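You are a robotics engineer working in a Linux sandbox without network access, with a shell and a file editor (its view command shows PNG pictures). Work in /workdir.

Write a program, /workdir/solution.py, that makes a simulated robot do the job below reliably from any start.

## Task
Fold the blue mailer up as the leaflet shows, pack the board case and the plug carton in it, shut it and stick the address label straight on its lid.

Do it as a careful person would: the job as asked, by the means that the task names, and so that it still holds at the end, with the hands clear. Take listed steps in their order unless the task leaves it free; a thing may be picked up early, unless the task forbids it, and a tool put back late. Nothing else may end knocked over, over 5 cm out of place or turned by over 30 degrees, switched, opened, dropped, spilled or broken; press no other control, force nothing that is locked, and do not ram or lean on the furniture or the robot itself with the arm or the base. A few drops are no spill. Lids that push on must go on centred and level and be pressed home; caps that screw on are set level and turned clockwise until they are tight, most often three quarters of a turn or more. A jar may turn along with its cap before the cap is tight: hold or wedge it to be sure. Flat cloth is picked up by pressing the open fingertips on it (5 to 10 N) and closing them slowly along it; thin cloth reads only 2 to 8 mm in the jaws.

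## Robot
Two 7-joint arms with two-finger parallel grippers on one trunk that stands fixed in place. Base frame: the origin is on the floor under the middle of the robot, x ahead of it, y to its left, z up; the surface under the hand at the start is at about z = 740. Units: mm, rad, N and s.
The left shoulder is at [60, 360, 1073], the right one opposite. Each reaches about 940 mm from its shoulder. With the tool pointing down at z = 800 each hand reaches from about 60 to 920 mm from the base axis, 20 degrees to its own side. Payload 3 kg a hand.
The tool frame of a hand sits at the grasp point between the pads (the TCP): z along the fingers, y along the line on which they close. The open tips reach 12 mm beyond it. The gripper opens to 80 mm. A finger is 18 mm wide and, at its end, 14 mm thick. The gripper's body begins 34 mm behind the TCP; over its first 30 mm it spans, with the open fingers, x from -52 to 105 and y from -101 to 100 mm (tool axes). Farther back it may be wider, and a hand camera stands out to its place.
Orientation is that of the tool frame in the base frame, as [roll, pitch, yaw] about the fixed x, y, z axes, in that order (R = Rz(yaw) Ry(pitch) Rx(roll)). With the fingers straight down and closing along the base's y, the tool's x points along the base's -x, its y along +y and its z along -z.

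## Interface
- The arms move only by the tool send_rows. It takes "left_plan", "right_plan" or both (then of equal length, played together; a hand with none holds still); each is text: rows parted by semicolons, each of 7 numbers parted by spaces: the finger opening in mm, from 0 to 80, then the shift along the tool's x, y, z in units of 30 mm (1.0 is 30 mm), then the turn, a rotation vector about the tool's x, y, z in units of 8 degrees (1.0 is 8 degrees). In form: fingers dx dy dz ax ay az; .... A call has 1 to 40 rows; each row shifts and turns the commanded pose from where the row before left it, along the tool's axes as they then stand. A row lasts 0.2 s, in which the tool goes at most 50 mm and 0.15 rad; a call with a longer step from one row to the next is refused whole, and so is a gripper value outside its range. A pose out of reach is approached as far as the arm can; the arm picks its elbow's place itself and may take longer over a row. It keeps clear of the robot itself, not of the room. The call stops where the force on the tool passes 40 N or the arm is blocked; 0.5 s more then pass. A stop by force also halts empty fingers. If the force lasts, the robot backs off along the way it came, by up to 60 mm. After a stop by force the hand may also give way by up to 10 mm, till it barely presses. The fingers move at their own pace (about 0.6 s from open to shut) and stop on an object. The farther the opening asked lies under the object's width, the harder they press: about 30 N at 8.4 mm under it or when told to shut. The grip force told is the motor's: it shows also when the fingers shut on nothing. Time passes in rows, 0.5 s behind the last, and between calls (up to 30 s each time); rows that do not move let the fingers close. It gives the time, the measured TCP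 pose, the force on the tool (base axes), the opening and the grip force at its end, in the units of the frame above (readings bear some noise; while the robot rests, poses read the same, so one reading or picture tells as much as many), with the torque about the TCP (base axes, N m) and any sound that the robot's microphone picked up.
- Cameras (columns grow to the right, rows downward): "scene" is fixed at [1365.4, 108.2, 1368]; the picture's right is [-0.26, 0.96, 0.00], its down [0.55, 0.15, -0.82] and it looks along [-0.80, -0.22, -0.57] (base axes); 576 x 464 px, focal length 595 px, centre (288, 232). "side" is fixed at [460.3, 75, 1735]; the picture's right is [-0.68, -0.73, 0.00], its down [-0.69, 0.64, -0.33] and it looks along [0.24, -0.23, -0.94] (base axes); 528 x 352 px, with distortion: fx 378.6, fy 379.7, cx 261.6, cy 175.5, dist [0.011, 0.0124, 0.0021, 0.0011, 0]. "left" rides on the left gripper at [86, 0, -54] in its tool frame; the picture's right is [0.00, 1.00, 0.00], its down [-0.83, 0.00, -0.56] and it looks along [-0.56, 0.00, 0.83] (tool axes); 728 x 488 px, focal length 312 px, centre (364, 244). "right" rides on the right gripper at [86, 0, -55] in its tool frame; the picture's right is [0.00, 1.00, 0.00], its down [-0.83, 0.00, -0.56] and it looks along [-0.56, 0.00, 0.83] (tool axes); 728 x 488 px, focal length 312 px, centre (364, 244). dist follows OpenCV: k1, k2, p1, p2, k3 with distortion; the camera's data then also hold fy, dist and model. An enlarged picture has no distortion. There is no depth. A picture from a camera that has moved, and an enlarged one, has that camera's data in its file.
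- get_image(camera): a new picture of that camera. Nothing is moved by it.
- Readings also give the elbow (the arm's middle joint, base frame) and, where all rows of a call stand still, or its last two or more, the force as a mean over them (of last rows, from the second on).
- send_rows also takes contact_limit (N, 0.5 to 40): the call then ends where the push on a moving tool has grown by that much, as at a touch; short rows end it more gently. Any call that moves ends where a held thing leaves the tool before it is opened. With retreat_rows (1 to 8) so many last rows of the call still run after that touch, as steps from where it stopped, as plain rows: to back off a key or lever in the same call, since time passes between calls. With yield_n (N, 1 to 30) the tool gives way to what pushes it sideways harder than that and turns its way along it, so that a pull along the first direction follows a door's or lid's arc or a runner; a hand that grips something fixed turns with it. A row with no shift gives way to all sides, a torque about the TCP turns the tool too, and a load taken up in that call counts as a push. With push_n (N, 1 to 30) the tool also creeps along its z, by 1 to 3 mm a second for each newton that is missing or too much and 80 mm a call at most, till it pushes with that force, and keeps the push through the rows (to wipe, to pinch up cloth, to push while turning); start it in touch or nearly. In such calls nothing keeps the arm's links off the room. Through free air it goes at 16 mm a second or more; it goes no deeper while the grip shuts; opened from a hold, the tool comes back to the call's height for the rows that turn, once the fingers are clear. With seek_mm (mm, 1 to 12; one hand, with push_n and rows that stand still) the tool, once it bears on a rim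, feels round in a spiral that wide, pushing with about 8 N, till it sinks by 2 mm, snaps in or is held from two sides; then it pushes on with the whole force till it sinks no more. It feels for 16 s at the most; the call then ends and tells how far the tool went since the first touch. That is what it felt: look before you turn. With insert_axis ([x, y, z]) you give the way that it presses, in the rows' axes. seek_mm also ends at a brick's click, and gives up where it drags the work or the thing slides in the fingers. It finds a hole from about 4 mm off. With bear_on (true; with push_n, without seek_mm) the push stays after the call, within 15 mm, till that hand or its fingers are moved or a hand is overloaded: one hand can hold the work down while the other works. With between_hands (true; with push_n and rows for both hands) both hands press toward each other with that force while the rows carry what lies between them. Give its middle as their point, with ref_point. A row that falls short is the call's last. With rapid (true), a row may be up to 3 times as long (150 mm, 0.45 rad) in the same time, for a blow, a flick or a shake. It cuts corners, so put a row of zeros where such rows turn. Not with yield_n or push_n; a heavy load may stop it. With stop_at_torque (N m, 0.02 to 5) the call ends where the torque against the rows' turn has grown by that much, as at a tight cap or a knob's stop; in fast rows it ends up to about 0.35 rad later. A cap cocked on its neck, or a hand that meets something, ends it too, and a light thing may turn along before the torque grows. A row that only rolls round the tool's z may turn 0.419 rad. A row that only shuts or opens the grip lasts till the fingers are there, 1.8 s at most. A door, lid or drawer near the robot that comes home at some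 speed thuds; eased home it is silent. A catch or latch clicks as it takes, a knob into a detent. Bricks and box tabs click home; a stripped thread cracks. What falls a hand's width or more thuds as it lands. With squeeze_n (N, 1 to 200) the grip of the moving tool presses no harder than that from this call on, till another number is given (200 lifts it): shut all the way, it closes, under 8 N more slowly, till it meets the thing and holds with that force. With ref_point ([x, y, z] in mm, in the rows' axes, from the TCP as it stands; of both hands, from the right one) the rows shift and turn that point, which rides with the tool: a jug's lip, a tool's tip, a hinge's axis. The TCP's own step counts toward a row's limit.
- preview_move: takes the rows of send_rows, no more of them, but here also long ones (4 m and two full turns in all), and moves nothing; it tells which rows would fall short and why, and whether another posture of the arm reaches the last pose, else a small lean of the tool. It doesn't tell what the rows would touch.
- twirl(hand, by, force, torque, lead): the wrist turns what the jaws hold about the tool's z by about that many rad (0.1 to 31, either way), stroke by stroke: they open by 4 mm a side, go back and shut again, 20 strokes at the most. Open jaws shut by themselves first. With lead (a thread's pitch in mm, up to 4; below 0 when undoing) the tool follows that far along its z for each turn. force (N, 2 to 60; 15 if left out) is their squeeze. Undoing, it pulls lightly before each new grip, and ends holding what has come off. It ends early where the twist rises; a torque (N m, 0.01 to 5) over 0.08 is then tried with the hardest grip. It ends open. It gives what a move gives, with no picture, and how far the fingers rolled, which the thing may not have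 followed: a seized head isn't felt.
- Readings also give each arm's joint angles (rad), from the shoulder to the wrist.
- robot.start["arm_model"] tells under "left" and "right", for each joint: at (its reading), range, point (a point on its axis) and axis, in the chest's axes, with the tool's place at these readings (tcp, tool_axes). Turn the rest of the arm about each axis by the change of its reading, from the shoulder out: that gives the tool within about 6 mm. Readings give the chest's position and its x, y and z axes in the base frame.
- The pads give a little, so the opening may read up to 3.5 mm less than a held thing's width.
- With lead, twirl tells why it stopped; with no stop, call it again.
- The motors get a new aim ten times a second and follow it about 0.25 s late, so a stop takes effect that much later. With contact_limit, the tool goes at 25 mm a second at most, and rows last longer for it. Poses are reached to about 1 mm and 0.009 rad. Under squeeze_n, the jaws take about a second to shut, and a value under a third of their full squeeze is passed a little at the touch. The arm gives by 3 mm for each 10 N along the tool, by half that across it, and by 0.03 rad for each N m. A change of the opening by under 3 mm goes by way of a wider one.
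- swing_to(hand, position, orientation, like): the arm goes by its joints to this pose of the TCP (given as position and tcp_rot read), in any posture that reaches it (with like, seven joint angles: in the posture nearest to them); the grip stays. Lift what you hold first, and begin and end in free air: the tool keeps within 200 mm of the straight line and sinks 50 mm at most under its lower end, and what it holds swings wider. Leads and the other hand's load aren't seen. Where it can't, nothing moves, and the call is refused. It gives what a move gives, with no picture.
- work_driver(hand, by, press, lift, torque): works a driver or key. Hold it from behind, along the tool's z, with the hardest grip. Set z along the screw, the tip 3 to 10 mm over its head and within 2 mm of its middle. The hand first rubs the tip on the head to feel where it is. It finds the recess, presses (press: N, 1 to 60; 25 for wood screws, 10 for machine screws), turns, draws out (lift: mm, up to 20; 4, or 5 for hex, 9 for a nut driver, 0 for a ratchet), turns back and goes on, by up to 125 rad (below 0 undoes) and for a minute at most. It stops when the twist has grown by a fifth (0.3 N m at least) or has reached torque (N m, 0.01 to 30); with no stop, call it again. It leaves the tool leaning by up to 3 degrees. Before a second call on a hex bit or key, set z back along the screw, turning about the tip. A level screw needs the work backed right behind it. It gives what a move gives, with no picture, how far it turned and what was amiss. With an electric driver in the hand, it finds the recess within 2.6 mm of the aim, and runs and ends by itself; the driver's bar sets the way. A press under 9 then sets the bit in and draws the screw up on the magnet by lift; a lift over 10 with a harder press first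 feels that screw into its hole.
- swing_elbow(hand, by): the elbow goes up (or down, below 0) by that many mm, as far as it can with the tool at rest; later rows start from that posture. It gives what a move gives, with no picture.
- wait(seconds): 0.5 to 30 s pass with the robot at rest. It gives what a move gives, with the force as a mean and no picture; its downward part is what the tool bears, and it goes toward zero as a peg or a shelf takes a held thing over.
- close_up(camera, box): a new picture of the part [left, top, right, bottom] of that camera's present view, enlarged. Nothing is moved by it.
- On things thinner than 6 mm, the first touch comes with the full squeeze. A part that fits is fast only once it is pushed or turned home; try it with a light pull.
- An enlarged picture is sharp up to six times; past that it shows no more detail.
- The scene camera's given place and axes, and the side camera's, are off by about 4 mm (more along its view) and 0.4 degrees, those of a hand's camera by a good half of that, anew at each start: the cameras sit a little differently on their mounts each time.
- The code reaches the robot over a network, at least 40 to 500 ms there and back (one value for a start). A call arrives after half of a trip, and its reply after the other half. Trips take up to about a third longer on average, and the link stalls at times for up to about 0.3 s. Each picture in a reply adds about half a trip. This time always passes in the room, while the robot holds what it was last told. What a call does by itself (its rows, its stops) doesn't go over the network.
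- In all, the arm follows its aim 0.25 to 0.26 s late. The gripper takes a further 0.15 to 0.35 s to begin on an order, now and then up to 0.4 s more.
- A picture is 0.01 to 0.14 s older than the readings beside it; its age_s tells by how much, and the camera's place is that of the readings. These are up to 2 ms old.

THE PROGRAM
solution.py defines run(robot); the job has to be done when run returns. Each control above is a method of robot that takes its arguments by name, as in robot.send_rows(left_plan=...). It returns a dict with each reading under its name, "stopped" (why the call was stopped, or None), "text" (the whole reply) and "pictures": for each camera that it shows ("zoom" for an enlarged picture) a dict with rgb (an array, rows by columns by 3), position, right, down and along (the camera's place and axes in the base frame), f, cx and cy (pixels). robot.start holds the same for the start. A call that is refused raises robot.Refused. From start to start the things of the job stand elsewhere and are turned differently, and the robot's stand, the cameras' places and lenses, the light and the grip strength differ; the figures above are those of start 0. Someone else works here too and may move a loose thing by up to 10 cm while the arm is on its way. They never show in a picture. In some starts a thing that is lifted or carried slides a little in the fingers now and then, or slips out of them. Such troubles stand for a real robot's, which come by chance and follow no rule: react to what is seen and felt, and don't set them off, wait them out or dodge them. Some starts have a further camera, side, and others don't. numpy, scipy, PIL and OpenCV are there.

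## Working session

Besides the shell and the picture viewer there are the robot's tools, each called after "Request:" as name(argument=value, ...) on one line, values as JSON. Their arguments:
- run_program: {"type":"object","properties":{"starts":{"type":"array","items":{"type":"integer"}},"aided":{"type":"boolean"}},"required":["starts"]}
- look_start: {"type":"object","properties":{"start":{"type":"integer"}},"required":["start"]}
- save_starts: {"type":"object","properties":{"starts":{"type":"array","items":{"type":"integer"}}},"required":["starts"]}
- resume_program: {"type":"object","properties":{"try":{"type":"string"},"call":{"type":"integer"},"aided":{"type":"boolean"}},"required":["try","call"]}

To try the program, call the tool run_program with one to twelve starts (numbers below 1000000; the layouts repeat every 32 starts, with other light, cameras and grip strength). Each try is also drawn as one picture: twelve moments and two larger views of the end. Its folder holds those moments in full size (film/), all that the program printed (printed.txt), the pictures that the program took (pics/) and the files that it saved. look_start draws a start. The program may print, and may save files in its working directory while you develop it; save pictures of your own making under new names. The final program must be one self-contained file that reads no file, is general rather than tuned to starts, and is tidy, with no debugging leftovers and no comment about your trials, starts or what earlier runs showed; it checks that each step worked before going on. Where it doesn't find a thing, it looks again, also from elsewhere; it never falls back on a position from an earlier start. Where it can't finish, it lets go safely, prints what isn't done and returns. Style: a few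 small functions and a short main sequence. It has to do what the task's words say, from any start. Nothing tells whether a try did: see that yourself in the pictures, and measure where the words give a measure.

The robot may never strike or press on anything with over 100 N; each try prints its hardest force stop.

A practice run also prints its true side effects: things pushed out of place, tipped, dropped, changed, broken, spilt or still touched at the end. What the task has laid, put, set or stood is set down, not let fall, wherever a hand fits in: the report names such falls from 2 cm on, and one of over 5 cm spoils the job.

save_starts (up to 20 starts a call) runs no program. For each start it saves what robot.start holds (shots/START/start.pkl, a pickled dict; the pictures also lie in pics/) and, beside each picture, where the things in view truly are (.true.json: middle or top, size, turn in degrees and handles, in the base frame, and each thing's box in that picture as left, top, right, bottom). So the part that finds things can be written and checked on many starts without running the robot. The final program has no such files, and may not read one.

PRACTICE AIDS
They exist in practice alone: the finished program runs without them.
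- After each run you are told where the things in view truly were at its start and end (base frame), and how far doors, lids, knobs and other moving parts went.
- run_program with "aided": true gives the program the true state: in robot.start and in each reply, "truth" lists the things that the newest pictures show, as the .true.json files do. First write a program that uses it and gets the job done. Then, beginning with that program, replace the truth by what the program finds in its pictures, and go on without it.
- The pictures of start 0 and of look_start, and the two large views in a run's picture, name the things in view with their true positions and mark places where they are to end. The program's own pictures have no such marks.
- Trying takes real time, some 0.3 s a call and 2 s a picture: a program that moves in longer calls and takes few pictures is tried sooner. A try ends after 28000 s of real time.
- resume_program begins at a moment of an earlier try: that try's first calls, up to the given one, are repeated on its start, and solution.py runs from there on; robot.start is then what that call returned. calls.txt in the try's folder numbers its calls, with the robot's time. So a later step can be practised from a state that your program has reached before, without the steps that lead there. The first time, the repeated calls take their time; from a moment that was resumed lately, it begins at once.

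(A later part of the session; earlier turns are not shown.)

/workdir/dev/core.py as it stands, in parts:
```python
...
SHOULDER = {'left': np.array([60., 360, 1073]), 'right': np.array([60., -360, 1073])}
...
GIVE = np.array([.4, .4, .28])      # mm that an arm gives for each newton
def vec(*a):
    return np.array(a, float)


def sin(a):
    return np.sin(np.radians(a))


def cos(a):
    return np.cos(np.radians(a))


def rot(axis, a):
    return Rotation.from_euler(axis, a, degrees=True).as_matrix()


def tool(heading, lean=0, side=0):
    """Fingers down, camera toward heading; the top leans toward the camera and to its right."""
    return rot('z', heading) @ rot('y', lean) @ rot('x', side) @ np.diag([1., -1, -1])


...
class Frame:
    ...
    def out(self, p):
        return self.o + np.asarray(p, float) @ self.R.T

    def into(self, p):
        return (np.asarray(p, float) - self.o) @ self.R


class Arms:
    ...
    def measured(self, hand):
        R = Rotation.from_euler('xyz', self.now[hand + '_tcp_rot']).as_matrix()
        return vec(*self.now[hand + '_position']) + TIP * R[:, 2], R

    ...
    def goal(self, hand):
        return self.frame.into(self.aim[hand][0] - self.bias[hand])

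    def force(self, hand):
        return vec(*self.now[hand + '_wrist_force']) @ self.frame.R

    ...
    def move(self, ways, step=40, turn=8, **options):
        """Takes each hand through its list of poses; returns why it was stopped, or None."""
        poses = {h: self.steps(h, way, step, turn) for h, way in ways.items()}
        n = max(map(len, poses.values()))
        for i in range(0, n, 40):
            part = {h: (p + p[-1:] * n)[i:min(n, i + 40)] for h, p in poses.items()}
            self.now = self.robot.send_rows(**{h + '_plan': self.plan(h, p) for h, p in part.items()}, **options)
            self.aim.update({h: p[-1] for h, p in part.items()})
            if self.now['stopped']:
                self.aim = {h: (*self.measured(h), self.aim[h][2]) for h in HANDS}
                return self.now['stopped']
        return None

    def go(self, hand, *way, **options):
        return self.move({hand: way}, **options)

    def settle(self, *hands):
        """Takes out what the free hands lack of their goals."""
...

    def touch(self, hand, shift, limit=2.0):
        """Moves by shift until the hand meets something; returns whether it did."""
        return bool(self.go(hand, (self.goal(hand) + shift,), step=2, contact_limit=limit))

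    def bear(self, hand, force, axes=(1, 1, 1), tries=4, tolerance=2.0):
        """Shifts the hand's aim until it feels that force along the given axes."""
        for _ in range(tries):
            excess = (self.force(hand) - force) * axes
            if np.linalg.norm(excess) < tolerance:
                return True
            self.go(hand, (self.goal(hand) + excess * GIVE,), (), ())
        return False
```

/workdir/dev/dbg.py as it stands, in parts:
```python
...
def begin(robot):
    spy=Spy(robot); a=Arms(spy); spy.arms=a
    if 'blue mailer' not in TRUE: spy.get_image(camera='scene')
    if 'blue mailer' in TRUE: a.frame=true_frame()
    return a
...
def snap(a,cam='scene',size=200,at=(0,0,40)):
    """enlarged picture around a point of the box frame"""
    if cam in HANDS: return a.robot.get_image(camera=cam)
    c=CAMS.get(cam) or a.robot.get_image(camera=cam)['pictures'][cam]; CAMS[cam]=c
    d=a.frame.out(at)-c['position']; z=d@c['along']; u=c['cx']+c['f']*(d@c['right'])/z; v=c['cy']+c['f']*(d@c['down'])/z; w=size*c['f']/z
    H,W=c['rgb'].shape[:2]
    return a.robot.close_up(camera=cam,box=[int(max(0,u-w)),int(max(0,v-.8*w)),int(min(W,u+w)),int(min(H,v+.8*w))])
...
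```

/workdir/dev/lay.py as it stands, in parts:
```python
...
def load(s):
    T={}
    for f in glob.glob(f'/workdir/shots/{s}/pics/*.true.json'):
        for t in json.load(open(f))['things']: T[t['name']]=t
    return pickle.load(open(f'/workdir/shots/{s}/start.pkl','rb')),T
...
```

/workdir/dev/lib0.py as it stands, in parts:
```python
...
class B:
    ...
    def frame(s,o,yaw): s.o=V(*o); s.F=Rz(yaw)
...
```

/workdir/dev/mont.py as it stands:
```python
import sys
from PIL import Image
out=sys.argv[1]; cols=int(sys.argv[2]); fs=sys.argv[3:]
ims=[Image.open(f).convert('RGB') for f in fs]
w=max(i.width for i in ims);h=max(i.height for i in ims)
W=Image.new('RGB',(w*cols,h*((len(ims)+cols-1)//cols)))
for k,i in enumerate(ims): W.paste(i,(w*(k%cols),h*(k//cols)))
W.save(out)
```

View /workdir/dev/a.png

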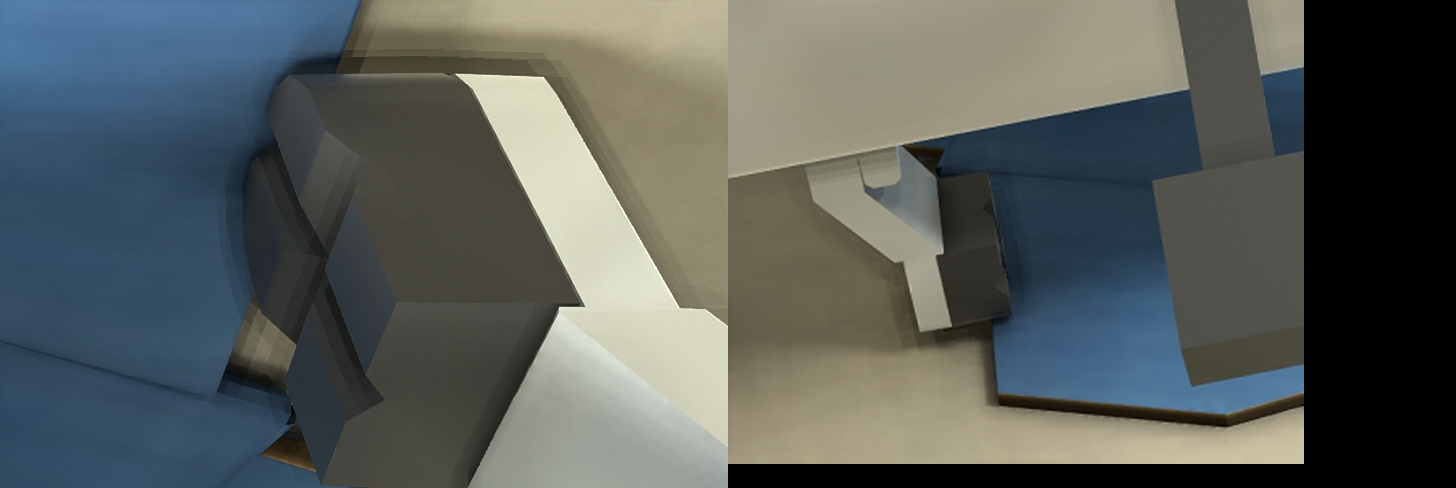

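```bash
cd /workdir && head -14 runs/017_start0/calls.txt | cut -c1-220; echo; head -34 runs/018_start0/calls.txt | cut -c1-220; ls runs/018_start0
```

```text
1 4.3 s send_rows
2 5.2 s send_rows
3 6.2 s send_rows
4 8.1 s send_rows
5 9.9 s send_rows
6 11.2 s send_rows
7 12.6 s send_rows
8 13.9 s send_rows
9 15.2 s send_rows
10 17.0 s send_rows
11 18.3 s send_rows
12 20.5 s send_rows
13 22.2 s send_rows
14 23.9 s send_rows

1 4.3 s send_rows
2 5.2 s send_rows
3 6.2 s send_rows
4 8.1 s send_rows
5 9.8 s send_rows
6 11.2 s send_rows
7 12.4 s send_rows
8 13.7 s send_rows
9 15.0 s send_rows
10 16.8 s send_rows
11 18.0 s send_rows
12 20.2 s send_rows
13 21.9 s send_rows
14 23.5 s send_rows
15 24.9 s send_rows
16 26.2 s send_rows
17 27.5 s send_rows
18 29.1 s send_rows
19 30.5 s send_rows
20 34.5 s send_rows
21 36.2 s send_rows
22 37.5 s send_rows
23 39.3 s send_rows
24 40.5 s send_rows
25 41.8 s send_rows
26 44.4 s send_rows
27 46.0 s send_rows
28 46.2 s get_image
29 46.6 s close_up
30 48.7 s send_rows
31 49.5 s send_rows
32 52.7 s send_rows
33 53.6 s send_rows
34 55.3 s send_rows
calls.txt
film
film.png
log.txt
pics
printed.txt
solution.py
```

```bash
cd /workdir
cat > dev/clear.py <<'E'
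import sys; sys.path.insert(0,'/workdir/dev')
from lay import *
from core import *
BOXES=[(-9,9,-14,14,-46,0),(-18,18,-101,101,-112,-46),(-52,-30,-13,13,-94,-54),(72,106,-13,13,-96,-57),(-44,44,-44,44,-187,-120)]
def hand_points(g=0):
    P=[]
    B=BOXES[1:]+[(-9,9,g/2,g/2+14,-46,0),(-9,9,-g/2-14,-g/2,-46,0)]
    for b in B:
        G=np.stack(np.meshgrid(*[np.linspace(b[i],b[i+1],max(2,int((b[i+1]-b[i])/6)+1)) for i in(0,2,4)]),-1).reshape(-1,3)
        P.append(G)
    return np.vstack(P)
def boxdist(P,c,size,yaw):
    q=np.abs((P-c)@rot('z',yaw))-np.array(size)/2
    return (np.linalg.norm(np.maximum(q,0),axis=1)+np.minimum(q.max(1),0)).min()
def obstacles(T,P):
    o={}
    lab=T['address label']
    fd=T.get('label feeder') or dict(centre=vec(*lab['centre'][:2],777)+rot('z',lab['yaw'])@vec(0,41,0),size=[120,118,75],yaw=lab['yaw'])
    for k,t in(('fd',fd),('lab',lab),('B',T['board case']),('P',T['plug carton'])): o[k]=boxdist(P,vec(*t['centre']),t['size'],t['yaw'])
    if 'leaflet' in T:
        L=T['leaflet']; q=(P-vec(*L['centre'][:2],740))@rot('z',L['yaw']+180); w,h=L['size'][1],L['size'][2]
        n=vec(0,h,w)/np.hypot(w,h); d=(q-vec(0,w/2,0))@n; d=np.where(np.abs(q[:,0])<215,d,np.maximum(d,np.abs(q[:,0])-210)); o['lf']=d.min()
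    return o
def reach(h,p,R):
    d=p-222*R[:,2]-SHOULDER[h]; ax=d@R[:,2]; rho=np.sqrt(d@d-ax*ax); return np.hypot(rho-88,ax)
if __name__=='__main__':
  H=hand_points()
  for s in range(32):
    d,T=load(s); m=T['blue mailer']; F=Frame((*m['centre'][:2],740),m['yaw']+180); t=f'{s:2d} '
    for name,p,R in(('far',(108,-226,0),tool(20)),('near',(-108,-226,0),tool(-20)),('out',(150,-185,0),tool(-90)),('tuck',(0,-294,0),tool(0))):
        o=obstacles(T,F.out(vec(*p)+H@R.T)); k=min(o,key=o.get)
        t+=f"{name} {k}{o[k]:4.0f} r{reach('right',F.out(p),F.R@R):.0f} | "
    print(t,'floor R',int(reach('right',F.out((0,-22,3)),F.R@tool(-90,22))),'L',int(reach('left',F.out((45,134,0)),F.R@tool(180))))
E
python3 dev/clear.py
```

```text
 0 far lf  20 r632 | near lf -12 r421 | out P  27 r674 | tuck lf -53 r529 |  floor R 541 L 562
 1 far lf  23 r517 | near fd -28 r327 | out P   2 r569 | tuck lf -20 r397 |  floor R 487 L 527
 2 far B  30 r639 | near lf -11 r430 | out B  40 r676 | tuck lf -34 r547 |  floor R 531 L 506
 3 far lf  12 r513 | near fd -28 r336 | out B  30 r568 | tuck lf -19 r390 |  floor R 501 L 582
 4 far lf  -2 r524 | near fd -10 r353 | out lf  22 r579 | tuck lf -24 r400 |  floor R 520 L 632
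 5 far B  30 r663 | near lf  -2 r454 | out P  17 r701 | tuck lf -25 r570 |  floor R 556 L 522
 6 far lf  -6 r517 | near fd -28 r350 | out lf  17 r572 | tuck lf -23 r393 |  floor R 518 L 640
 7 far lf  10 r543 | near fd -20 r338 | out B  30 r590 | tuck lf -38 r431 |  floor R 480 L 576
 8 far B  20 r612 | near fd  28 r406 | out B  11 r660 | tuck lf -17 r498 |  floor R 549 L 561
 9 far lf  -7 r561 | near lf  18 r353 | out lf  25 r607 | tuck lf -51 r453 |  floor R 488 L 643
10 far lf  13 r594 | near fd -12 r395 | out B  12 r646 | tuck lf -31 r476 |  floor R 548 L 605
11 far B  -4 r606 | near lf   6 r395 | out P  34 r648 | tuck lf -29 r503 |  floor R 517 L 505
12 far P  41 r567 | near fd  -9 r373 | out P  30 r619 | tuck lf   9 r448 |  floor R 529 L 533
13 far lf  30 r551 | near fd -28 r374 | out B  29 r606 | tuck lf  -0 r427 |  floor R 540 L 596
14 far B  40 r784 | near fd -18 r574 | out B  22 r820 | tuck B  94 r694 |  floor R 668 L 403
15 far B  -7 r698 | near lf  16 r490 | out P   4 r733 | tuck lf   6 r609 |  floor R 582 L 506
16 far lf   3 r555 | near lf  -8 r346 | out B  30 r595 | tuck lf -58 r459 |  floor R 458 L 576
17 far lf -18 r538 | near fd  -5 r334 | out lf  13 r586 | tuck lf -60 r426 |  floor R 477 L 602
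18 far lf  11 r881 | near lf  -3 r669 | out B  37 r920 | tuck lf -52 r785 |  floor R 772 L 326
19 far lf  36 r546 | near fd -28 r363 | out B  35 r601 | tuck lf  -2 r424 |  floor R 527 L 575
20 far lf -27 r536 | near fd -15 r349 | out lf  -1 r589 | tuck lf -55 r415 |  floor R 510 L 635
21 far B  43 r635 | near fd  16 r431 | out P  32 r685 | tuck B  82 r520 |  floor R 577 L 581
22 far B  31 r665 | near lf  28 r454 | out B  10 r705 | tuck lf   5 r568 |  floor R 565 L 502
23 far B  12 r611 | near lf  34 r401 | out B  31 r656 | tuck lf  -2 r505 |  floor R 530 L 489
24 far lf  38 r620 | near lf -21 r414 | out B  12 r656 | tuck lf -49 r533 |  floor R 507 L 543
25 far B   7 r624 | near lf  13 r417 | out B  38 r659 | tuck lf -18 r536 |  floor R 510 L 557
26 far lf  13 r557 | near lf -23 r348 | out B  29 r599 | tuck lf -62 r457 |  floor R 468 L 495
27 far B  30 r908 | near fd  16 r706 | out B  40 r937 | tuck B  40 r830 |  floor R 775 L 296
28 far lf  -3 r544 | near fd -19 r348 | out B  24 r595 | tuck lf -44 r425 |  floor R 504 L 578
29 far lf  22 r525 | near fd -25 r343 | out B  32 r580 | tuck lf -14 r403 |  floor R 506 L 570
30 far fd  -4 r311 | near lab 172 r505 | out fd -16 r297 | tuck fd 115 r387 |  floor R 467 L 729
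31 far B   3 r673 | near lf  15 r467 | out P  30 r708 | tuck lf -11 r588 |  floor R 555 L 586
```

```bash
cd /workdir
python3 - <<'E'
s=open('dev/core.py').read()
i=s.index('    def touch(')
j=s.index('    def bear(')
s=s[:i]+s[j:]
open('dev/core.py','w').write(s)
E
cat > dev/job.py <<'E'


HINGE_X, HINGE_Y, HINGE_Z = 93.3, 56.3, 1.5
UP = vec(0, 0, 1)


def lift_edge(arms, hand, out, radius, push, angle):
    """Raises a flat panel by rubbing its edge upward. The hand stands on the table 5 mm outside the edge.
    The first stroke only leaves the edge standing clear of the table; the second takes it higher up the finger."""
    foot = arms.goal(hand)
    for rest, top in ((0, 29), (4, angle)):
        arms.go(hand, (foot - 6 * out,), (), (), step=3)
        arms.bear(hand, push * out, axes=abs(out), tolerance=1.2, tries=6)
        start = arms.goal(hand)
        arc = [(start + radius * ((cos(a) - cos(rest)) * out + (sin(a) - sin(rest)) * UP),)
               for a in np.linspace(rest, top, int(top / 4))]
        arms.go(hand, *arc, step=12)
        if not rest:
            arms.go(hand, (foot + radius * sin(top) * UP + 3 * out,), (foot + 3 * UP + 3 * out,), (foot,), step=15)


def stand(arms, hand):
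    """Lowers the fingertips until they just touch the table."""
    arms.go(hand, ((*arms.goal(hand)[:2], 0.5),), (), (), step=3)
    arms.bear(hand, 3.5 * UP, axes=UP, tolerance=1.6, tries=6)
    arms.go(hand, (arms.goal(hand) + (arms.force(hand)[2] - .5) * GIVE * UP,))


def press(arms, hand, height, force):
    arms.go(hand, ((*arms.goal(hand)[:2], height - force * GIVE[2]),), (), (), step=4)
    arms.bear(hand, force * UP, tolerance=3)


def crease_back(arms, holder, worker):
    arms.move({worker: [((50, 134, 60), tool(180, 0, 2), 0), ((50, 134, 8),)],
               holder: [((-25, -74, 60), tool(-90, 22), 60), ((-25, -74, 12),)]})
    arms.settle(worker, holder)
    stand(arms, worker)
    press(arms, holder, 6.3, 14)
    lift_edge(arms, worker, vec(0, 1, 0), 170.8, 5, 80)
    arms.go(worker, ((50, 60, 150),), ((50, 140, 120),), ((50, 150, 60),))
    arms.go(holder, ((-25, -80, 30),), ((0, -80, 90), tool(-90, 10)), ((0, -25, 90),), ((0, -25, 12),), step=15)


def raise_front(arms, holder, worker):
    arms.go(worker, ((55, 134, 8),))
    arms.settle(worker, holder)
    stand(arms, worker)
    press(arms, holder, 4.6, 18)
    lift_edge(arms, worker, vec(0, 1, 0), 58.2, 9, 68)
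    arms.go(worker, ((55, 105, 45),), ((55, 135, 35),), ((55, 150, 35),))
    arms.go(worker, ((40, 150, 35), tool(90, 25)), ((40, 120, 20),))

    def behind(a, r=46, off=7):
        return 40, HINGE_Y + r * cos(a) + off * sin(a), HINGE_Z + r * sin(a) - off * cos(a)
    arms.go(worker, *[(behind(a),) for a in np.linspace(45, 154, 20)], (), (), step=6)
    arms.go(worker, *[(behind(a),) for a in range(140, 69, -10)], ((40, 110, 90),))
    arms.go(holder, ((0, -20, 100), tool(-90)), ((0, -20, 220),), ((0, -200, 260),))


def pinch_front(arms, hand, side, x=45):
    R = tool(90 - 90 * side)
    arms.go(hand, ((side * x, 62, 90), R, 44), ((side * x, 60, 27),))
    arms.settle(hand)
    arms.go(hand, ((side * x, HINGE_Y, 27), R, 0), (), (), ())


def carry(arms, hand, target, lift=28):
    """Takes the box, held by its front wall, to the target frame."""
    p, R = arms.goal(hand), arms.frame.R.T @ arms.aim[hand][1]
    start, way = arms.frame, []
    for k in np.linspace(0, 1, 10):
        f = Frame(start.o + k * (target.o - start.o), start.yaw + k * (target.yaw - start.yaw))
        way.append((target.into(f.out(p + lift * UP)), target.R.T @ f.R @ R))
    arms.frame = target
    arms.go(hand, *way, (p,), step=15, turn=5)
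E
cat > dev/e2.py <<'E'
def run(robot):
    a=begin(robot); a.frame=Frame((618.7,-42.3,740),8.6)
    crease_back(a,'right','left')
    snap(a,size=300)
    raise_front(a,'right','left')
    pinch_front(a,'left',-1)
    snap(a,size=300)
    carry(a,'left',Frame(a.frame.out((0,25,0)),a.frame.yaw-90))
    snap(a,size=300)
E
./mk e2
```

```text
(no output)
```

Request:
run_program(starts=[0], aided=true)

```text
start 0: the program ran to its end; ended at 97 s after 48 calls; force stops 0; side effects: ship box front is still touched; picture: runs/019_start0/film.png
truly, at the start (base frame, mm): blue mailer middle [619.0, -42.0, 741.0], turned -171.0 degrees; board case middle [910.0, -261.0, 748.0], turned 99.0 degrees; blue mailer inside top [619.0, -46.0, 743.0], turned -171.0 degrees; plug carton middle [837.0, -142.0, 748.0], turned -177.0 degrees; address label middle [420.0, -212.0, 815.0], turned -172.0 degrees; label feeder middle [425.0, -253.0, 777.0], turned -172.0 degrees; blue mailer right lid wing middle [542.0, -227.0, 741.0], turned to 0.0 degrees (shut 90.0, open 0.0); blue mailer right back ear middle [518.0, -143.0, 741.0], turned to 0.0 degrees (shut 90.0, open 0.0); blue mailer lid middle [644.0, -211.0, 741.0], turned to -0.0 degrees (shut 90.0, open 0.0); blue mailer tuck flap middle [656.0, -291.0, 741.0], turned to -0.0 degrees (shut 90.0, open 0.0); leaflet middle [695.0, -433.0, 873.0], turned 180.0 degrees; blue mailer right wall top middle [465.0, -66.0, 741.0], turned to 0.0 degrees (shut 90.0, open 0.0); blue mailer right inner wall middle [433.0, -71.0, 741.0], turned to 0.0 degrees (shut 90.0, open 0.0); blue mailer back wall middle [632.0, -128.0, 741.0], turned to -0.0 degrees (shut 90.0, open 0.0); blue mailer right outer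 wall middle [497.0, -61.0, 741.0], turned to -0.0 degrees (shut 90.0, open 0.0); blue mailer front wall middle [606.0, 42.0, 741.0], turned to 0.0 degrees (shut 90.0, open 0.0)
truly, at the end (base frame, mm): blue mailer middle [684.0, -37.0, 744.0], turned 148.0 degrees; board case middle [910.0, -261.0, 748.0], turned 99.0 degrees; blue mailer inside top [681.0, -40.0, 745.0], turned 148.0 degrees; plug carton middle [831.0, -212.0, 748.0], turned 170.0 degrees; address label middle [420.0, -212.0, 815.0], turned -172.0 degrees; blue mailer front wall middle [713.0, 11.0, 775.0], turned to 89.3 degrees (shut 90.0, open 0.0); blue mailer right front ear middle [617.0, 74.0, 773.0], turned to -8.0 degrees (shut 90.0, open 0.0); blue mailer right outer wall middle [579.0, 28.0, 744.0], turned to 1.1 degrees (shut 90.0, open 0.0); blue mailer right wall top middle [551.0, 45.0, 744.0], turned to -0.0 degrees (shut 90.0, open 0.0); blue mailer right inner wall middle [524.0, 62.0, 745.0], turned to -0.0 degrees (shut 90.0, open 0.0); blue mailer back wall middle [639.0, -109.0, 749.0], turned to 16.0 degrees (shut 90.0, open 0.0); blue mailer right back ear middle [542.0, -47.0, 748.0], turned to 0.1 degrees (shut 90.0, open 0.0); blue mailer left front ear middle [812.0, -47.0, 775.0], turned to -7.9 degrees (shut 90.0, open 0.0); blue mailer left outer wall middle [788.0, -102.0, 745.0], turned to -0.1 degrees (shut 90.0, open 0.0); blue mailer left wall top middle [816.0, -119.0, 745.0], turned to 0.0 degrees (shut 90.0, open 0.0); blue mailer left back ear middle [737.0, -169.0, 750.0], turned to 0.0 degrees (shut 90.0, open 0.0)
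truly, parts that move: blue mailer right lid wing turns from 90 (shut) to 0 (open) degrees: 0 at the start, 0 to 0.1 on the way, 0.1 at the end; blue mailer right back ear turns from 90 (shut) to 0 (open) degrees: 0 at the start, 0 to 0.1 on the way, 0.1 at the end; blue mailer lid turns from 90 (shut) to 0 (open) degrees: -0 at the start, -0 to 0.4 on the way, -0 at the end; blue mailer tuck flap turns from 90 (shut) to 0 (open) degrees: -0 at the start, -0 to -0 on the way, -0 at the end; blue mailer right wall top turns from 90 (shut) to 0 (open) degrees: 0 at the start, 0 to 0 on the way, -0 at the end; blue mailer right inner wall turns from 90 (shut) to 0 (open) degrees: 0 at the start, 0 to 0 on the way, -0 at the end; blue mailer back wall turns from 90 (shut) to 0 (open) degrees: -0 at the start, -0 to 75.2 on the way, 16 at the end; blue mailer right outer wall turns from 90 (shut) to 0 (open) degrees: -0 at the start, -0 to 2.1 on the way, 1.1 at the end
```

```bash
cd /workdir && ./lg
```

```text
#1 crease_back t4 L[52.8 134.2 10.1] g0 f[0.5 0.4 0.4] R[-25.6 -74.3 11.6] g60 f[-0.5 0.3 1.4] L[420,-212,815]/8/0 M[619,-42,741]/9/0 C[910,-261,748]/-81/0 C[837,-142,748]/3/0  
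#2 settle<crease_back t5 L[49.7 133.7 7.3] g0 f[-0.1 -0.2 0.4] R[-24.6 -74.1 11.1] g60 f[0. 0. -0.4]   
#3 settle<crease_back t6 L[48.5 134.6 7.7] g0 f[0.3 0.6 0. ] R[-25.7 -73. 12.7] g60 f[-0.4 0.2 -0.3]   
#4 stand<crease_back t8 L[47.8 133.9 0.8] g0 f[-0.9 1.2 3.7]   
#5 stand<crease_back t9 L[47.8 134. 0.8] g0 f[-0.4 0.5 2. ]   
#6 press<crease_back t11 fl[0 1 3] R[-24.5 -72.8 6.4] g60 f[-0.6 0.2 4.5] M[619,-42,742]/9/0  
#7 bear<press t12 fl[1 -1 3] R[-24.6 -72.8 6.3] g60 f[-2.4 -0. 13. ]   
#8 lift_edge<crease_back t14 L[47.9 129.3 0.8] g0 f[0.4 2.9 3.8] fr[-2 0 12]   
#9 bear<lift_edge t15 L[48. 128.5 0.7] g0 f[-1.7 2.3 3.2] fr[-2 0 12]   
#10 bear<lift_edge t16 L[48.1 128.4 0.7] g0 f[-2. 5.7 3.8] fr[-2 -1 13]   
#11 lift_edge<crease_back t20 L[47.2 106.5 83.3] g0 f[-1.2 4.7 0.7] fr[-2 0 13] B=26 F=6 M[620,-49,767]/8/26  
#12 lift_edge<crease_back t22 L[47.8 134.3 0.7] g0 f[0.3 0.2 1.7] fr[-2 -1 12] B=4 F=0 M[619,-42,745]/9/4  
#13 lift_edge<crease_back t24 L[47.4 129.2 0.6] g0 f[-0.6 2. 3.4] fr[-2 1 14]   
#14 bear<lift_edge t25 L[47.4 129.1 0.6] g0 f[-0. 2.5 3.4] fr[-1 0 13]   
#15 bear<lift_edge t27 L[47.3 127.5 0.7] g0 f[0.2 3.3 1.9] fr[-2 0 13]   
#16 bear<lift_edge t28 L[47.4 127.5 0.7] g0 f[-2.1 5.8 3. ] fr[-2 -1 12]   
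#17 lift_edge<crease_back t33 L[47.2 -5.4 155.2] g0 f[-0.1 1.5 1. ] fr[-2 -1 12] B=75 F=5 Or=2 M[626,-85,796]/8/75  left hand out of reach, approached as far as the arm can: row 20 (row 20: the arm wo
#18 crease_back t35 L[50.3 161.1 57. ] g0 f[-0.2 -0.4 0.6] fr[-2 -1 12] B=30 F=1 M[621,-50,771]/8/31  
#19 crease_back t39 R[0. -24.5 13.2] g60 f[0.1 -0.4 0.7] M[619,-41,742]/8/0  
#20 snap get_image scene 
#21 snap close_up scene M[619,-41,741]/8/0
#22 raise_front t41 L[55.2 145.3 4.9] g0 f[0.6 -0.7 1. ]   
#23 settle<raise_front t42 L[54.4 135.3 7.9] g0 f[0.4 0. 0.3] R[0.3 -25.5 11.8] g60 f[-0.1 -0.2 -0.4]   
#24 settle<raise_front t43 L[54.8 132.2 8.4] g0 f[-0.9 1.5 -0.4] R[0.1 -24.4 11.9] g60 f[0.9 -0.3 -0.7]   
#25 stand<raise_front t45 L[54.1 131.4 0.8] g0 f[0.1 0.3 2.4]   
#26 stand<raise_front t46 L[53.9 132.4 0.9] g0 f[-0.9 0. 1.1]   
#27 press<raise_front t48 R[0. -24.4 4.7] g59 f[-4.3 -1.7 10.9]   
#28 bear<press t49 R[0. -24.4 4.7] g59 f[-3.6 -0.8 14.6]   
#29 bear<press t50 R[0.1 -24.4 4.7] g59 f[0.8 0.9 14.2]   
#30 bear<press t52 R[0.1 -24.4 4.6] g59 f[-1.2 1.6 19.3]   
#31 lift_edge<raise_front t53 L[54.2 128.8 0.5] g0 f[-2.2 8.4 4.1] fr[-1 1 19] M[619,-42,741]/8/0  
#32 lift_edge<raise_front t56 L[54.8 122.9 28.8] g0 f[2.1 9.7 -1.1] fr[-2 0 20] F=20 M[620,-42,744]/8/3  
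#33 lift_edge<raise_front t57 L[53.8 131.9 1.2] g0 f[0.4 -0.4 -0.5] fr[-2 -1 19] F=5 M[620,-42,741]/8/0  
#34 lift_edge<raise_front t59 L[53.9 126.8 0.9] g0 f[-0.8 5.1 1.3] fr[-1 0 18]   
#35 bear<lift_edge t60 L[54. 126.6 0.8] g0 f[-2.4 7.8 3.5] fr[-1 0 19]   
#36 lift_edge<raise_front t64 L[53.7 88.6 51.6] g0 f[-2.6 4.7 2.4] fr[-1 -1 19] F=71  
#37 raise_front t66 L[54.5 147.5 36.1] g0 f[0.4 0.4 -0.1] fr[0 -1 20] F=33  
#38 raise_front t70 L[37.5 116.2 21.2] g0 f[0.8 0.5 0.5] fr[-1 -1 18]   
#39 raise_front t76 L[38.9 18.1 31.2] g0 f[-3. 8.4 4.9] fr[-1 -2 17] F=145 Or=0 M[620,-43,741]/8/0 efl=-23 efr=-23  
#40 raise_front t79 L[40.2 107.1 89.4] g0 f[0.5 -0.2 0.9] fr[-2 -1 19] F=75 efl=-8 efr=-8  
#41 raise_front t82 R[-0.3 -198. 259.6] g60 f[-0.2 0.7 -0.2] M[620,-43,742]/8/0  
#42 pinch_front t86 L[-45.9 57.8 24. ] g44 f[-0.5 -0.8 0.4]   
#43 settle<pinch_front t87 L[-45.4 59.5 27.7] g44 f[-0.2 0.8 1.1]   
#44 settle<pinch_front t88 L[-44.3 59.5 27.9] g44 f[0.1 0.5 0. ]   
#45 pinch_front t90 L[-45. 56.4 27.9] g3 f[1. -0.1 -0.5] B=28 F=89 M[619,-42,742]/9/1  
#46 snap close_up scene 
#47 carry t96 L[-46. 62.6 31.2] g19 f[0.1 10. 0.5] B=16 M[683,-37,744]/-32/2 C[831,-212,748]/-10/0  
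#48 snap close_up scene M[684,-37,744]/-32/2
```

```bash
cd /workdir && ./lg 900 | grep '^#17'; d=$(ls -d runs/* | tail -1); python3 dev/mont.py dev/a.png 3 $(ls $d/pics/*zoom*.png | tail -3)
```

```text
#17 lift_edge<crease_back t33 L[47.2 -5.4 155.2] g0 f[-0.1 1.5 1. ] fr[-2 -1 12] B=75 F=5 Or=2 M[626,-85,796]/8/75  left hand out of reach, approached as far as the arm can: row 20 (row 20: the arm would meet the other arm; short by 10.0 mm and 0.0 rad)
```

View /workdir/dev/a.png

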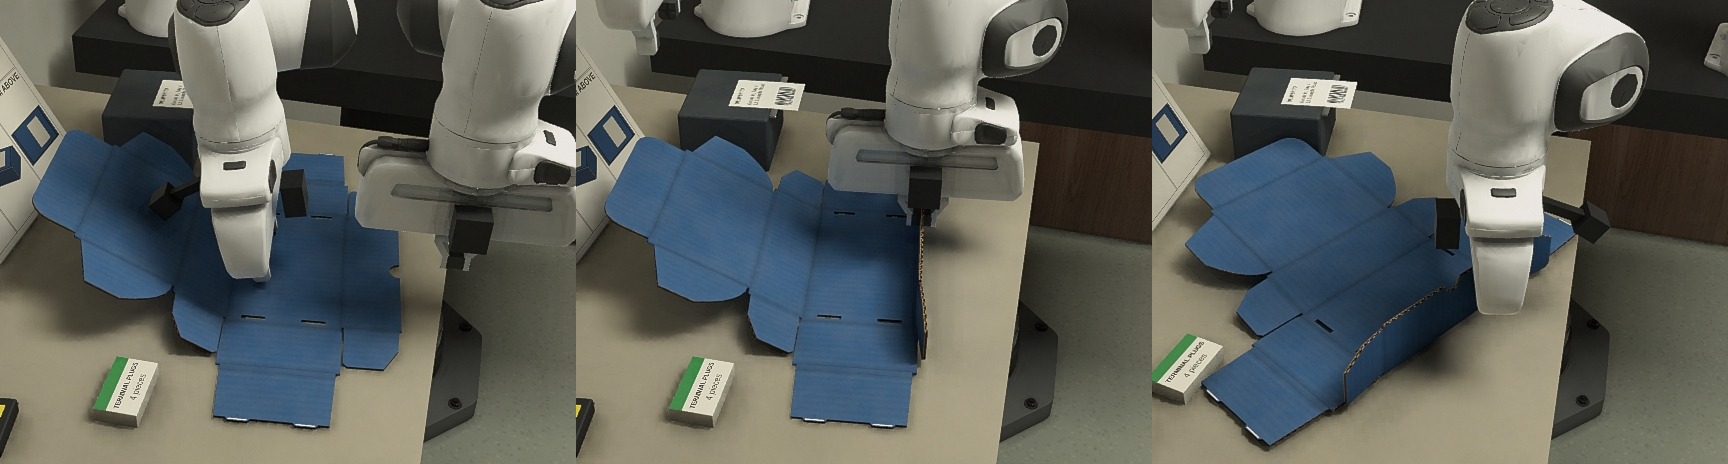

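```bash
cd /workdir
python3 - <<'E'
s=open('dev/core.py').read()
s=s.replace("""                return self.now['stopped']
        return None""","""                return self.now['stopped']
            for h in part:
                if h + ' hand out of reach' in self.now['text']:
                    self.aim[h] = (*self.measured(h), self.aim[h][2])
        return None""")
open('dev/core.py','w').write(s)
s=open('dev/job.py').read()
s=s[:s.index('def carry(')]
s=s.replace("170.8, 5, 80","170.8, 5, 76")
s+='''def carry(arms, hand, target, lift=32, tilt=24):
    """Takes the box, held by its front wall, to the target frame; its rear is raised to clear the feeder."""
    p, R = arms.goal(hand), arms.frame.R.T @ arms.aim[hand][1]
    start, way = arms.frame, []
    for k in np.linspace(0, 1, 10):
        f = Frame(start.o + k * (target.o - start.o), start.yaw + k * (target.yaw - start.yaw))
        way.append((target.into(f.out(p + lift * UP)), target.R.T @ f.R @ rot('x', -tilt) @ R))
    arms.frame = target
    arms.go(hand, *way, (p + 20 * UP, R), (p,), step=15, turn=5)


def raise_back(arms, holder, worker, side):
    """The holder presses on the side panel while the worker swings the lid, and with it the back wall, forward."""
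    def behind(a, r=196, off=10):
        return -side * 30, -HINGE_Y - r * cos(a) - off * sin(a), HINGE_Z + r * sin(a) - off * cos(a)
    arms.move({holder: [((side * 192, 0, 120), tool(90 - 90 * side, 10), 60), ((side * 192, 0, 12),)],
               worker: [((-side * 60, 0, 200),), ((-side * 30, -275, 200), tool(-90), 0), ((-side * 30, -275, 88),)]})
    arms.settle(holder)
    press(arms, holder, 4.6, 12)
    arms.go(worker, ((-side * 30, -245, 92),), *[(behind(a),) for a in np.linspace(36, 120, 20)], step=16)
    for a in (130, 136, 142, 148):
        arms.go(worker, (behind(a),), (), ())
    arms.go(worker, *[(behind(a),) for a in np.linspace(140, 65, 12)], ((-side * 30, -190, 260),), step=25)
'''
open('dev/job.py','w').write(s)
E
cat > dev/e2.py <<'E'
def run(robot):
    a=begin(robot); a.frame=Frame((618.7,-42.3,740),8.6)
    crease_back(a,'right','left')
    raise_front(a,'right','left')
    pinch_front(a,'left',-1)
    carry(a,'left',Frame(a.frame.out((0,25,0)),a.frame.yaw-90))
    a.go('left',(None,None,44),(),(),((-45,60,100),))
    snap(a,size=300)
    raise_back(a,'right','left',1)
    snap(a,size=300)
E
./mk e2
```

```text
(no output)
```

Request:
run_program(starts=[0], aided=true)

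```text
start 0: the program ran to its end; ended at 134 s after 64 calls; force stops 1, the hardest at 40 N; side effects: ship box lid is still touched; picture: runs/020_start0/film.png
truly, at the start (base frame, mm): blue mailer middle [619.0, -42.0, 741.0], turned -171.0 degrees; board case middle [910.0, -261.0, 748.0], turned 99.0 degrees; blue mailer inside top [619.0, -46.0, 743.0], turned -171.0 degrees; plug carton middle [837.0, -142.0, 748.0], turned -177.0 degrees; address label middle [420.0, -212.0, 815.0], turned -172.0 degrees; label feeder middle [425.0, -253.0, 777.0], turned -172.0 degrees; blue mailer right lid wing middle [542.0, -227.0, 741.0], turned to 0.0 degrees (shut 90.0, open 0.0); blue mailer right back ear middle [518.0, -143.0, 741.0], turned to 0.0 degrees (shut 90.0, open 0.0); blue mailer lid middle [644.0, -211.0, 741.0], turned to -0.0 degrees (shut 90.0, open 0.0); blue mailer tuck flap middle [656.0, -291.0, 741.0], turned to -0.0 degrees (shut 90.0, open 0.0); leaflet middle [695.0, -433.0, 873.0], turned 180.0 degrees; blue mailer right wall top middle [465.0, -66.0, 741.0], turned to 0.0 degrees (shut 90.0, open 0.0); blue mailer right inner wall middle [433.0, -71.0, 741.0], turned to 0.0 degrees (shut 90.0, open 0.0); blue mailer back wall middle [632.0, -128.0, 741.0], turned to -0.0 degrees (shut 90.0, open 0.0); blue mailer right outer wall middle [497.0, -61.0, 741.0], turned to -0.0 degrees (shut 90.0, open 0.0); blue mailer front wall middle [606.0, 42.0, 741.0], turned to 0.0 degrees (shut 90.0, open 0.0)
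truly, at the end (base frame, mm): blue mailer middle [621.0, -51.0, 768.0], turned -172.0 degrees; board case middle [910.0, -261.0, 748.0], turned 99.0 degrees; blue mailer inside top [621.0, -55.0, 768.0], turned -172.0 degrees; plug carton middle [837.0, -142.0, 748.0], turned -177.0 degrees; address label middle [420.0, -212.0, 815.0], turned -172.0 degrees; blue mailer lid middle [643.0, -213.0, 741.0], turned to 0.4 degrees (shut 90.0, open 0.0); blue mailer back wall middle [631.0, -130.0, 742.0], turned to 27.6 degrees (shut 90.0, open 0.0); blue mailer tuck flap middle [654.0, -293.0, 742.0], turned to 0.2 degrees (shut 90.0, open 0.0); blue mailer left lid wing middle [746.0, -200.0, 741.0], turned to 0.1 degrees (shut 90.0, open 0.0); blue mailer right lid wing middle [540.0, -228.0, 742.0], turned to 0.1 degrees (shut 90.0, open 0.0); blue mailer left back ear middle [745.0, -113.0, 742.0], turned to 0.0 degrees (shut 90.0, open 0.0); blue mailer right back ear middle [517.0, -144.0, 742.0], turned to 0.1 degrees (shut 90.0, open 0.0); blue mailer left outer wall middle [743.0, -34.0, 769.0], turned to 0.4 degrees (shut 90.0, open 0.0); blue mailer right outer wall middle [499.0, -68.0, 769.0], turned to 0.5 degrees (shut 90.0, open 0.0); blue mailer right front ear middle [497.0, 8.0, 808.0], turned to 0.0 degrees (shut 90.0, open 0.0); blue mailer left wall top middle [775.0, -30.0, 769.0], turned to -0.0 degrees (shut 90.0, open 0.0)
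truly, parts that move: blue mailer right lid wing turns from 90 (shut) to 0 (open) degrees: 0 at the start, 0 to 0.1 on the way, 0.1 at the end; blue mailer right back ear turns from 90 (shut) to 0 (open) degrees: 0 at the start, 0 to 0.1 on the way, 0.1 at the end; blue mailer lid turns from 90 (shut) to 0 (open) degrees: -0 at the start, -0 to 0.4 on the way, 0.4 at the end; blue mailer tuck flap turns from 90 (shut) to 0 (open) degrees: -0 at the start, -0 to 0.2 on the way, 0.2 at the end; blue mailer right wall top turns from 90 (shut) to 0 (open) degrees: 0 at the start, 0 to 0 on the way, -0 at the end; blue mailer right inner wall turns from 90 (shut) to 0 (open) degrees: 0 at the start, 0 to 0 on the way, -0 at the end; blue mailer back wall turns from 90 (shut) to 0 (open) degrees: -0 at the start, -0 to 74.5 on the way, 27.6 at the end; blue mailer right outer wall turns from 90 (shut) to 0 (open) degrees: -0 at the start, -0 to 1.9 on the way, 0.5 at the end
```

```bash
cd /workdir && ./lg 260 | tail -n +14 | grep -v -e bear -e settle -e stand;  d=$(ls -d runs/* | tail -1); python3 dev/mont.py dev/a.png 2 $(ls $d/pics/*zoom*.png | tail -2)
```

```text
#14 lift_edge<crease_back t25 L[47.2 134.9 0.8] g0 f[0.5 1.1 0. ] fr[1 1 12] B=4 F=0 M[619,-43,745]/8/4  
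#15 lift_edge<crease_back t27 L[47. 129. 1.] g0 f[-0.3 0.5 0.3] fr[0 0 12]   
#18 lift_edge<crease_back t34 L[47.8 -4.1 152.3] g0 f[0.1 1.8 1.1] fr[1 -1 13] B=74 F=5 Or=2 M[626,-85,796]/8/75  
#19 crease_back t36 L[50.6 151.4 58.7] g0 f[-0.6 0.7 0. ] fr[-1 0 14] B=30 F=1 M[621,-50,770]/8/30  
#20 crease_back t41 R[1.3 -24.7 13.1] g60 f[-0.7 -0.1 0.4] M[620,-42,742]/8/0  
#21 raise_front t42 L[54.8 137.6 8.5] g0 f[0.6 -0.6 0.3] M[620,-42,741]/8/0  
#26 press<raise_front t48 R[0.3 -24.1 4.6] g60 f[-1.8 -0.1 11.4]   
#29 lift_edge<raise_front t53 L[54.1 128. 0.6] g0 f[-1.7 6.9 5.9] fr[1 2 16]   
#31 lift_edge<raise_front t56 L[54.4 123. 26.9] g0 f[1. 8.7 -1.7] fr[-1 0 20] F=13 M[620,-43,746]/8/5  
#32 lift_edge<raise_front t57 L[53.1 126.2 27. ] g0 f[-0.2 -0.1 0. ] fr[0 0 3] B=28 F=1 M[619,-43,741]/8/0 stopped in row 3 (right hand): the force on the tool passed its limit at 40 N (the readings are from after the stop); the commanded pose is now the measu
#33 lift_edge<raise_front t60 L[52.9 126.3 2.5] g0 f[-3.5 1.7 6.1] fr[0 -1 3] M[619,-43,742]/8/0  
#40 lift_edge<raise_front t73 L[53.4 80.8 47.5] g0 f[0.6 4.8 -0.8] fr[-1 -5 2] M[620,-44,741]/8/0  
#41 raise_front t75 L[54.4 146.7 34.6] g0 f[0.4 -0.3 0.2] fr[0 -3 3]   
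#42 raise_front t78 L[37.7 115.9 18.6] g0 f[0.5 0.9 0. ] fr[-1 1 3] M[620,-43,741]/8/0  
#43 raise_front t84 L[37.6 15.2 26.2] g0 f[0.3 -0.7 0.4] fr[0 -1 3] Or=0  
#44 raise_front t87 L[39.6 106.8 85.7] g0 f[-0. -0.9 -0.5]   
#45 raise_front t90 R[-1.6 -200.3 260.7] g60 f[0.7 -0.8 -0.3] M[620,-43,742]/8/0  
#46 pinch_front t95 L[-47.4 58.1 26. ] g44 f[0.4 -0.4 -0.7]   
#48 pinch_front t98 L[-45.2 56. 26.4] g0 f[0.8 -0.2 0.6]   
#49 carry t106 L[-45.1 58.5 27.9] g0 f[-0.4 0.4 0.9]   
#50 t108 L[-43.4 62.1 100.4] g44 f[-0.7 0.3 -0.4]   
#51 snap get_image scene 
#52 snap close_up scene 
#53 raise_back t114 L[-28.5 -272.6 89.8] g0 f[-0.2 0.1 -0.7] R[192.1 -2.5 14.7] g60 f[0.3 0.6 0.1] M[621,-51,768]/8/28  
#56 press<raise_back t117 R[190.9 0.2 4.6] g60 f[0.7 -3.2 9.7] M[621,-51,769]/8/28  
#58 raise_back t124 L[-29.7 31.8 176.7] g0 f[-0. 0.5 0. ] fr[-1 -2 11]   
#59 raise_back t125 L[-29.8 62.4 155.7] g0 f[0. -0.4 0.5] fr[0 -1 10]   
#60 raise_back t127 L[-28.1 78.6 142.4] g0 f[-0.9 -0.3 0.6] fr[-1 -2 11]   
#61 raise_back t128 L[-28.4 93.3 130.3] g0 f[0.2 -0.1 -1.2] fr[0 -1 10]   
#62 raise_back t129 L[-28. 104.6 113.3] g0 f[-0.2 -0.1 -0.1] fr[-1 -1 10]   
#63 raise_back t134 L[-30.4 -189.5 259.5] g0 f[-0.4 -0.2 -0.6] fr[-1 -1 9]   
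#64 snap close_up scene 
```

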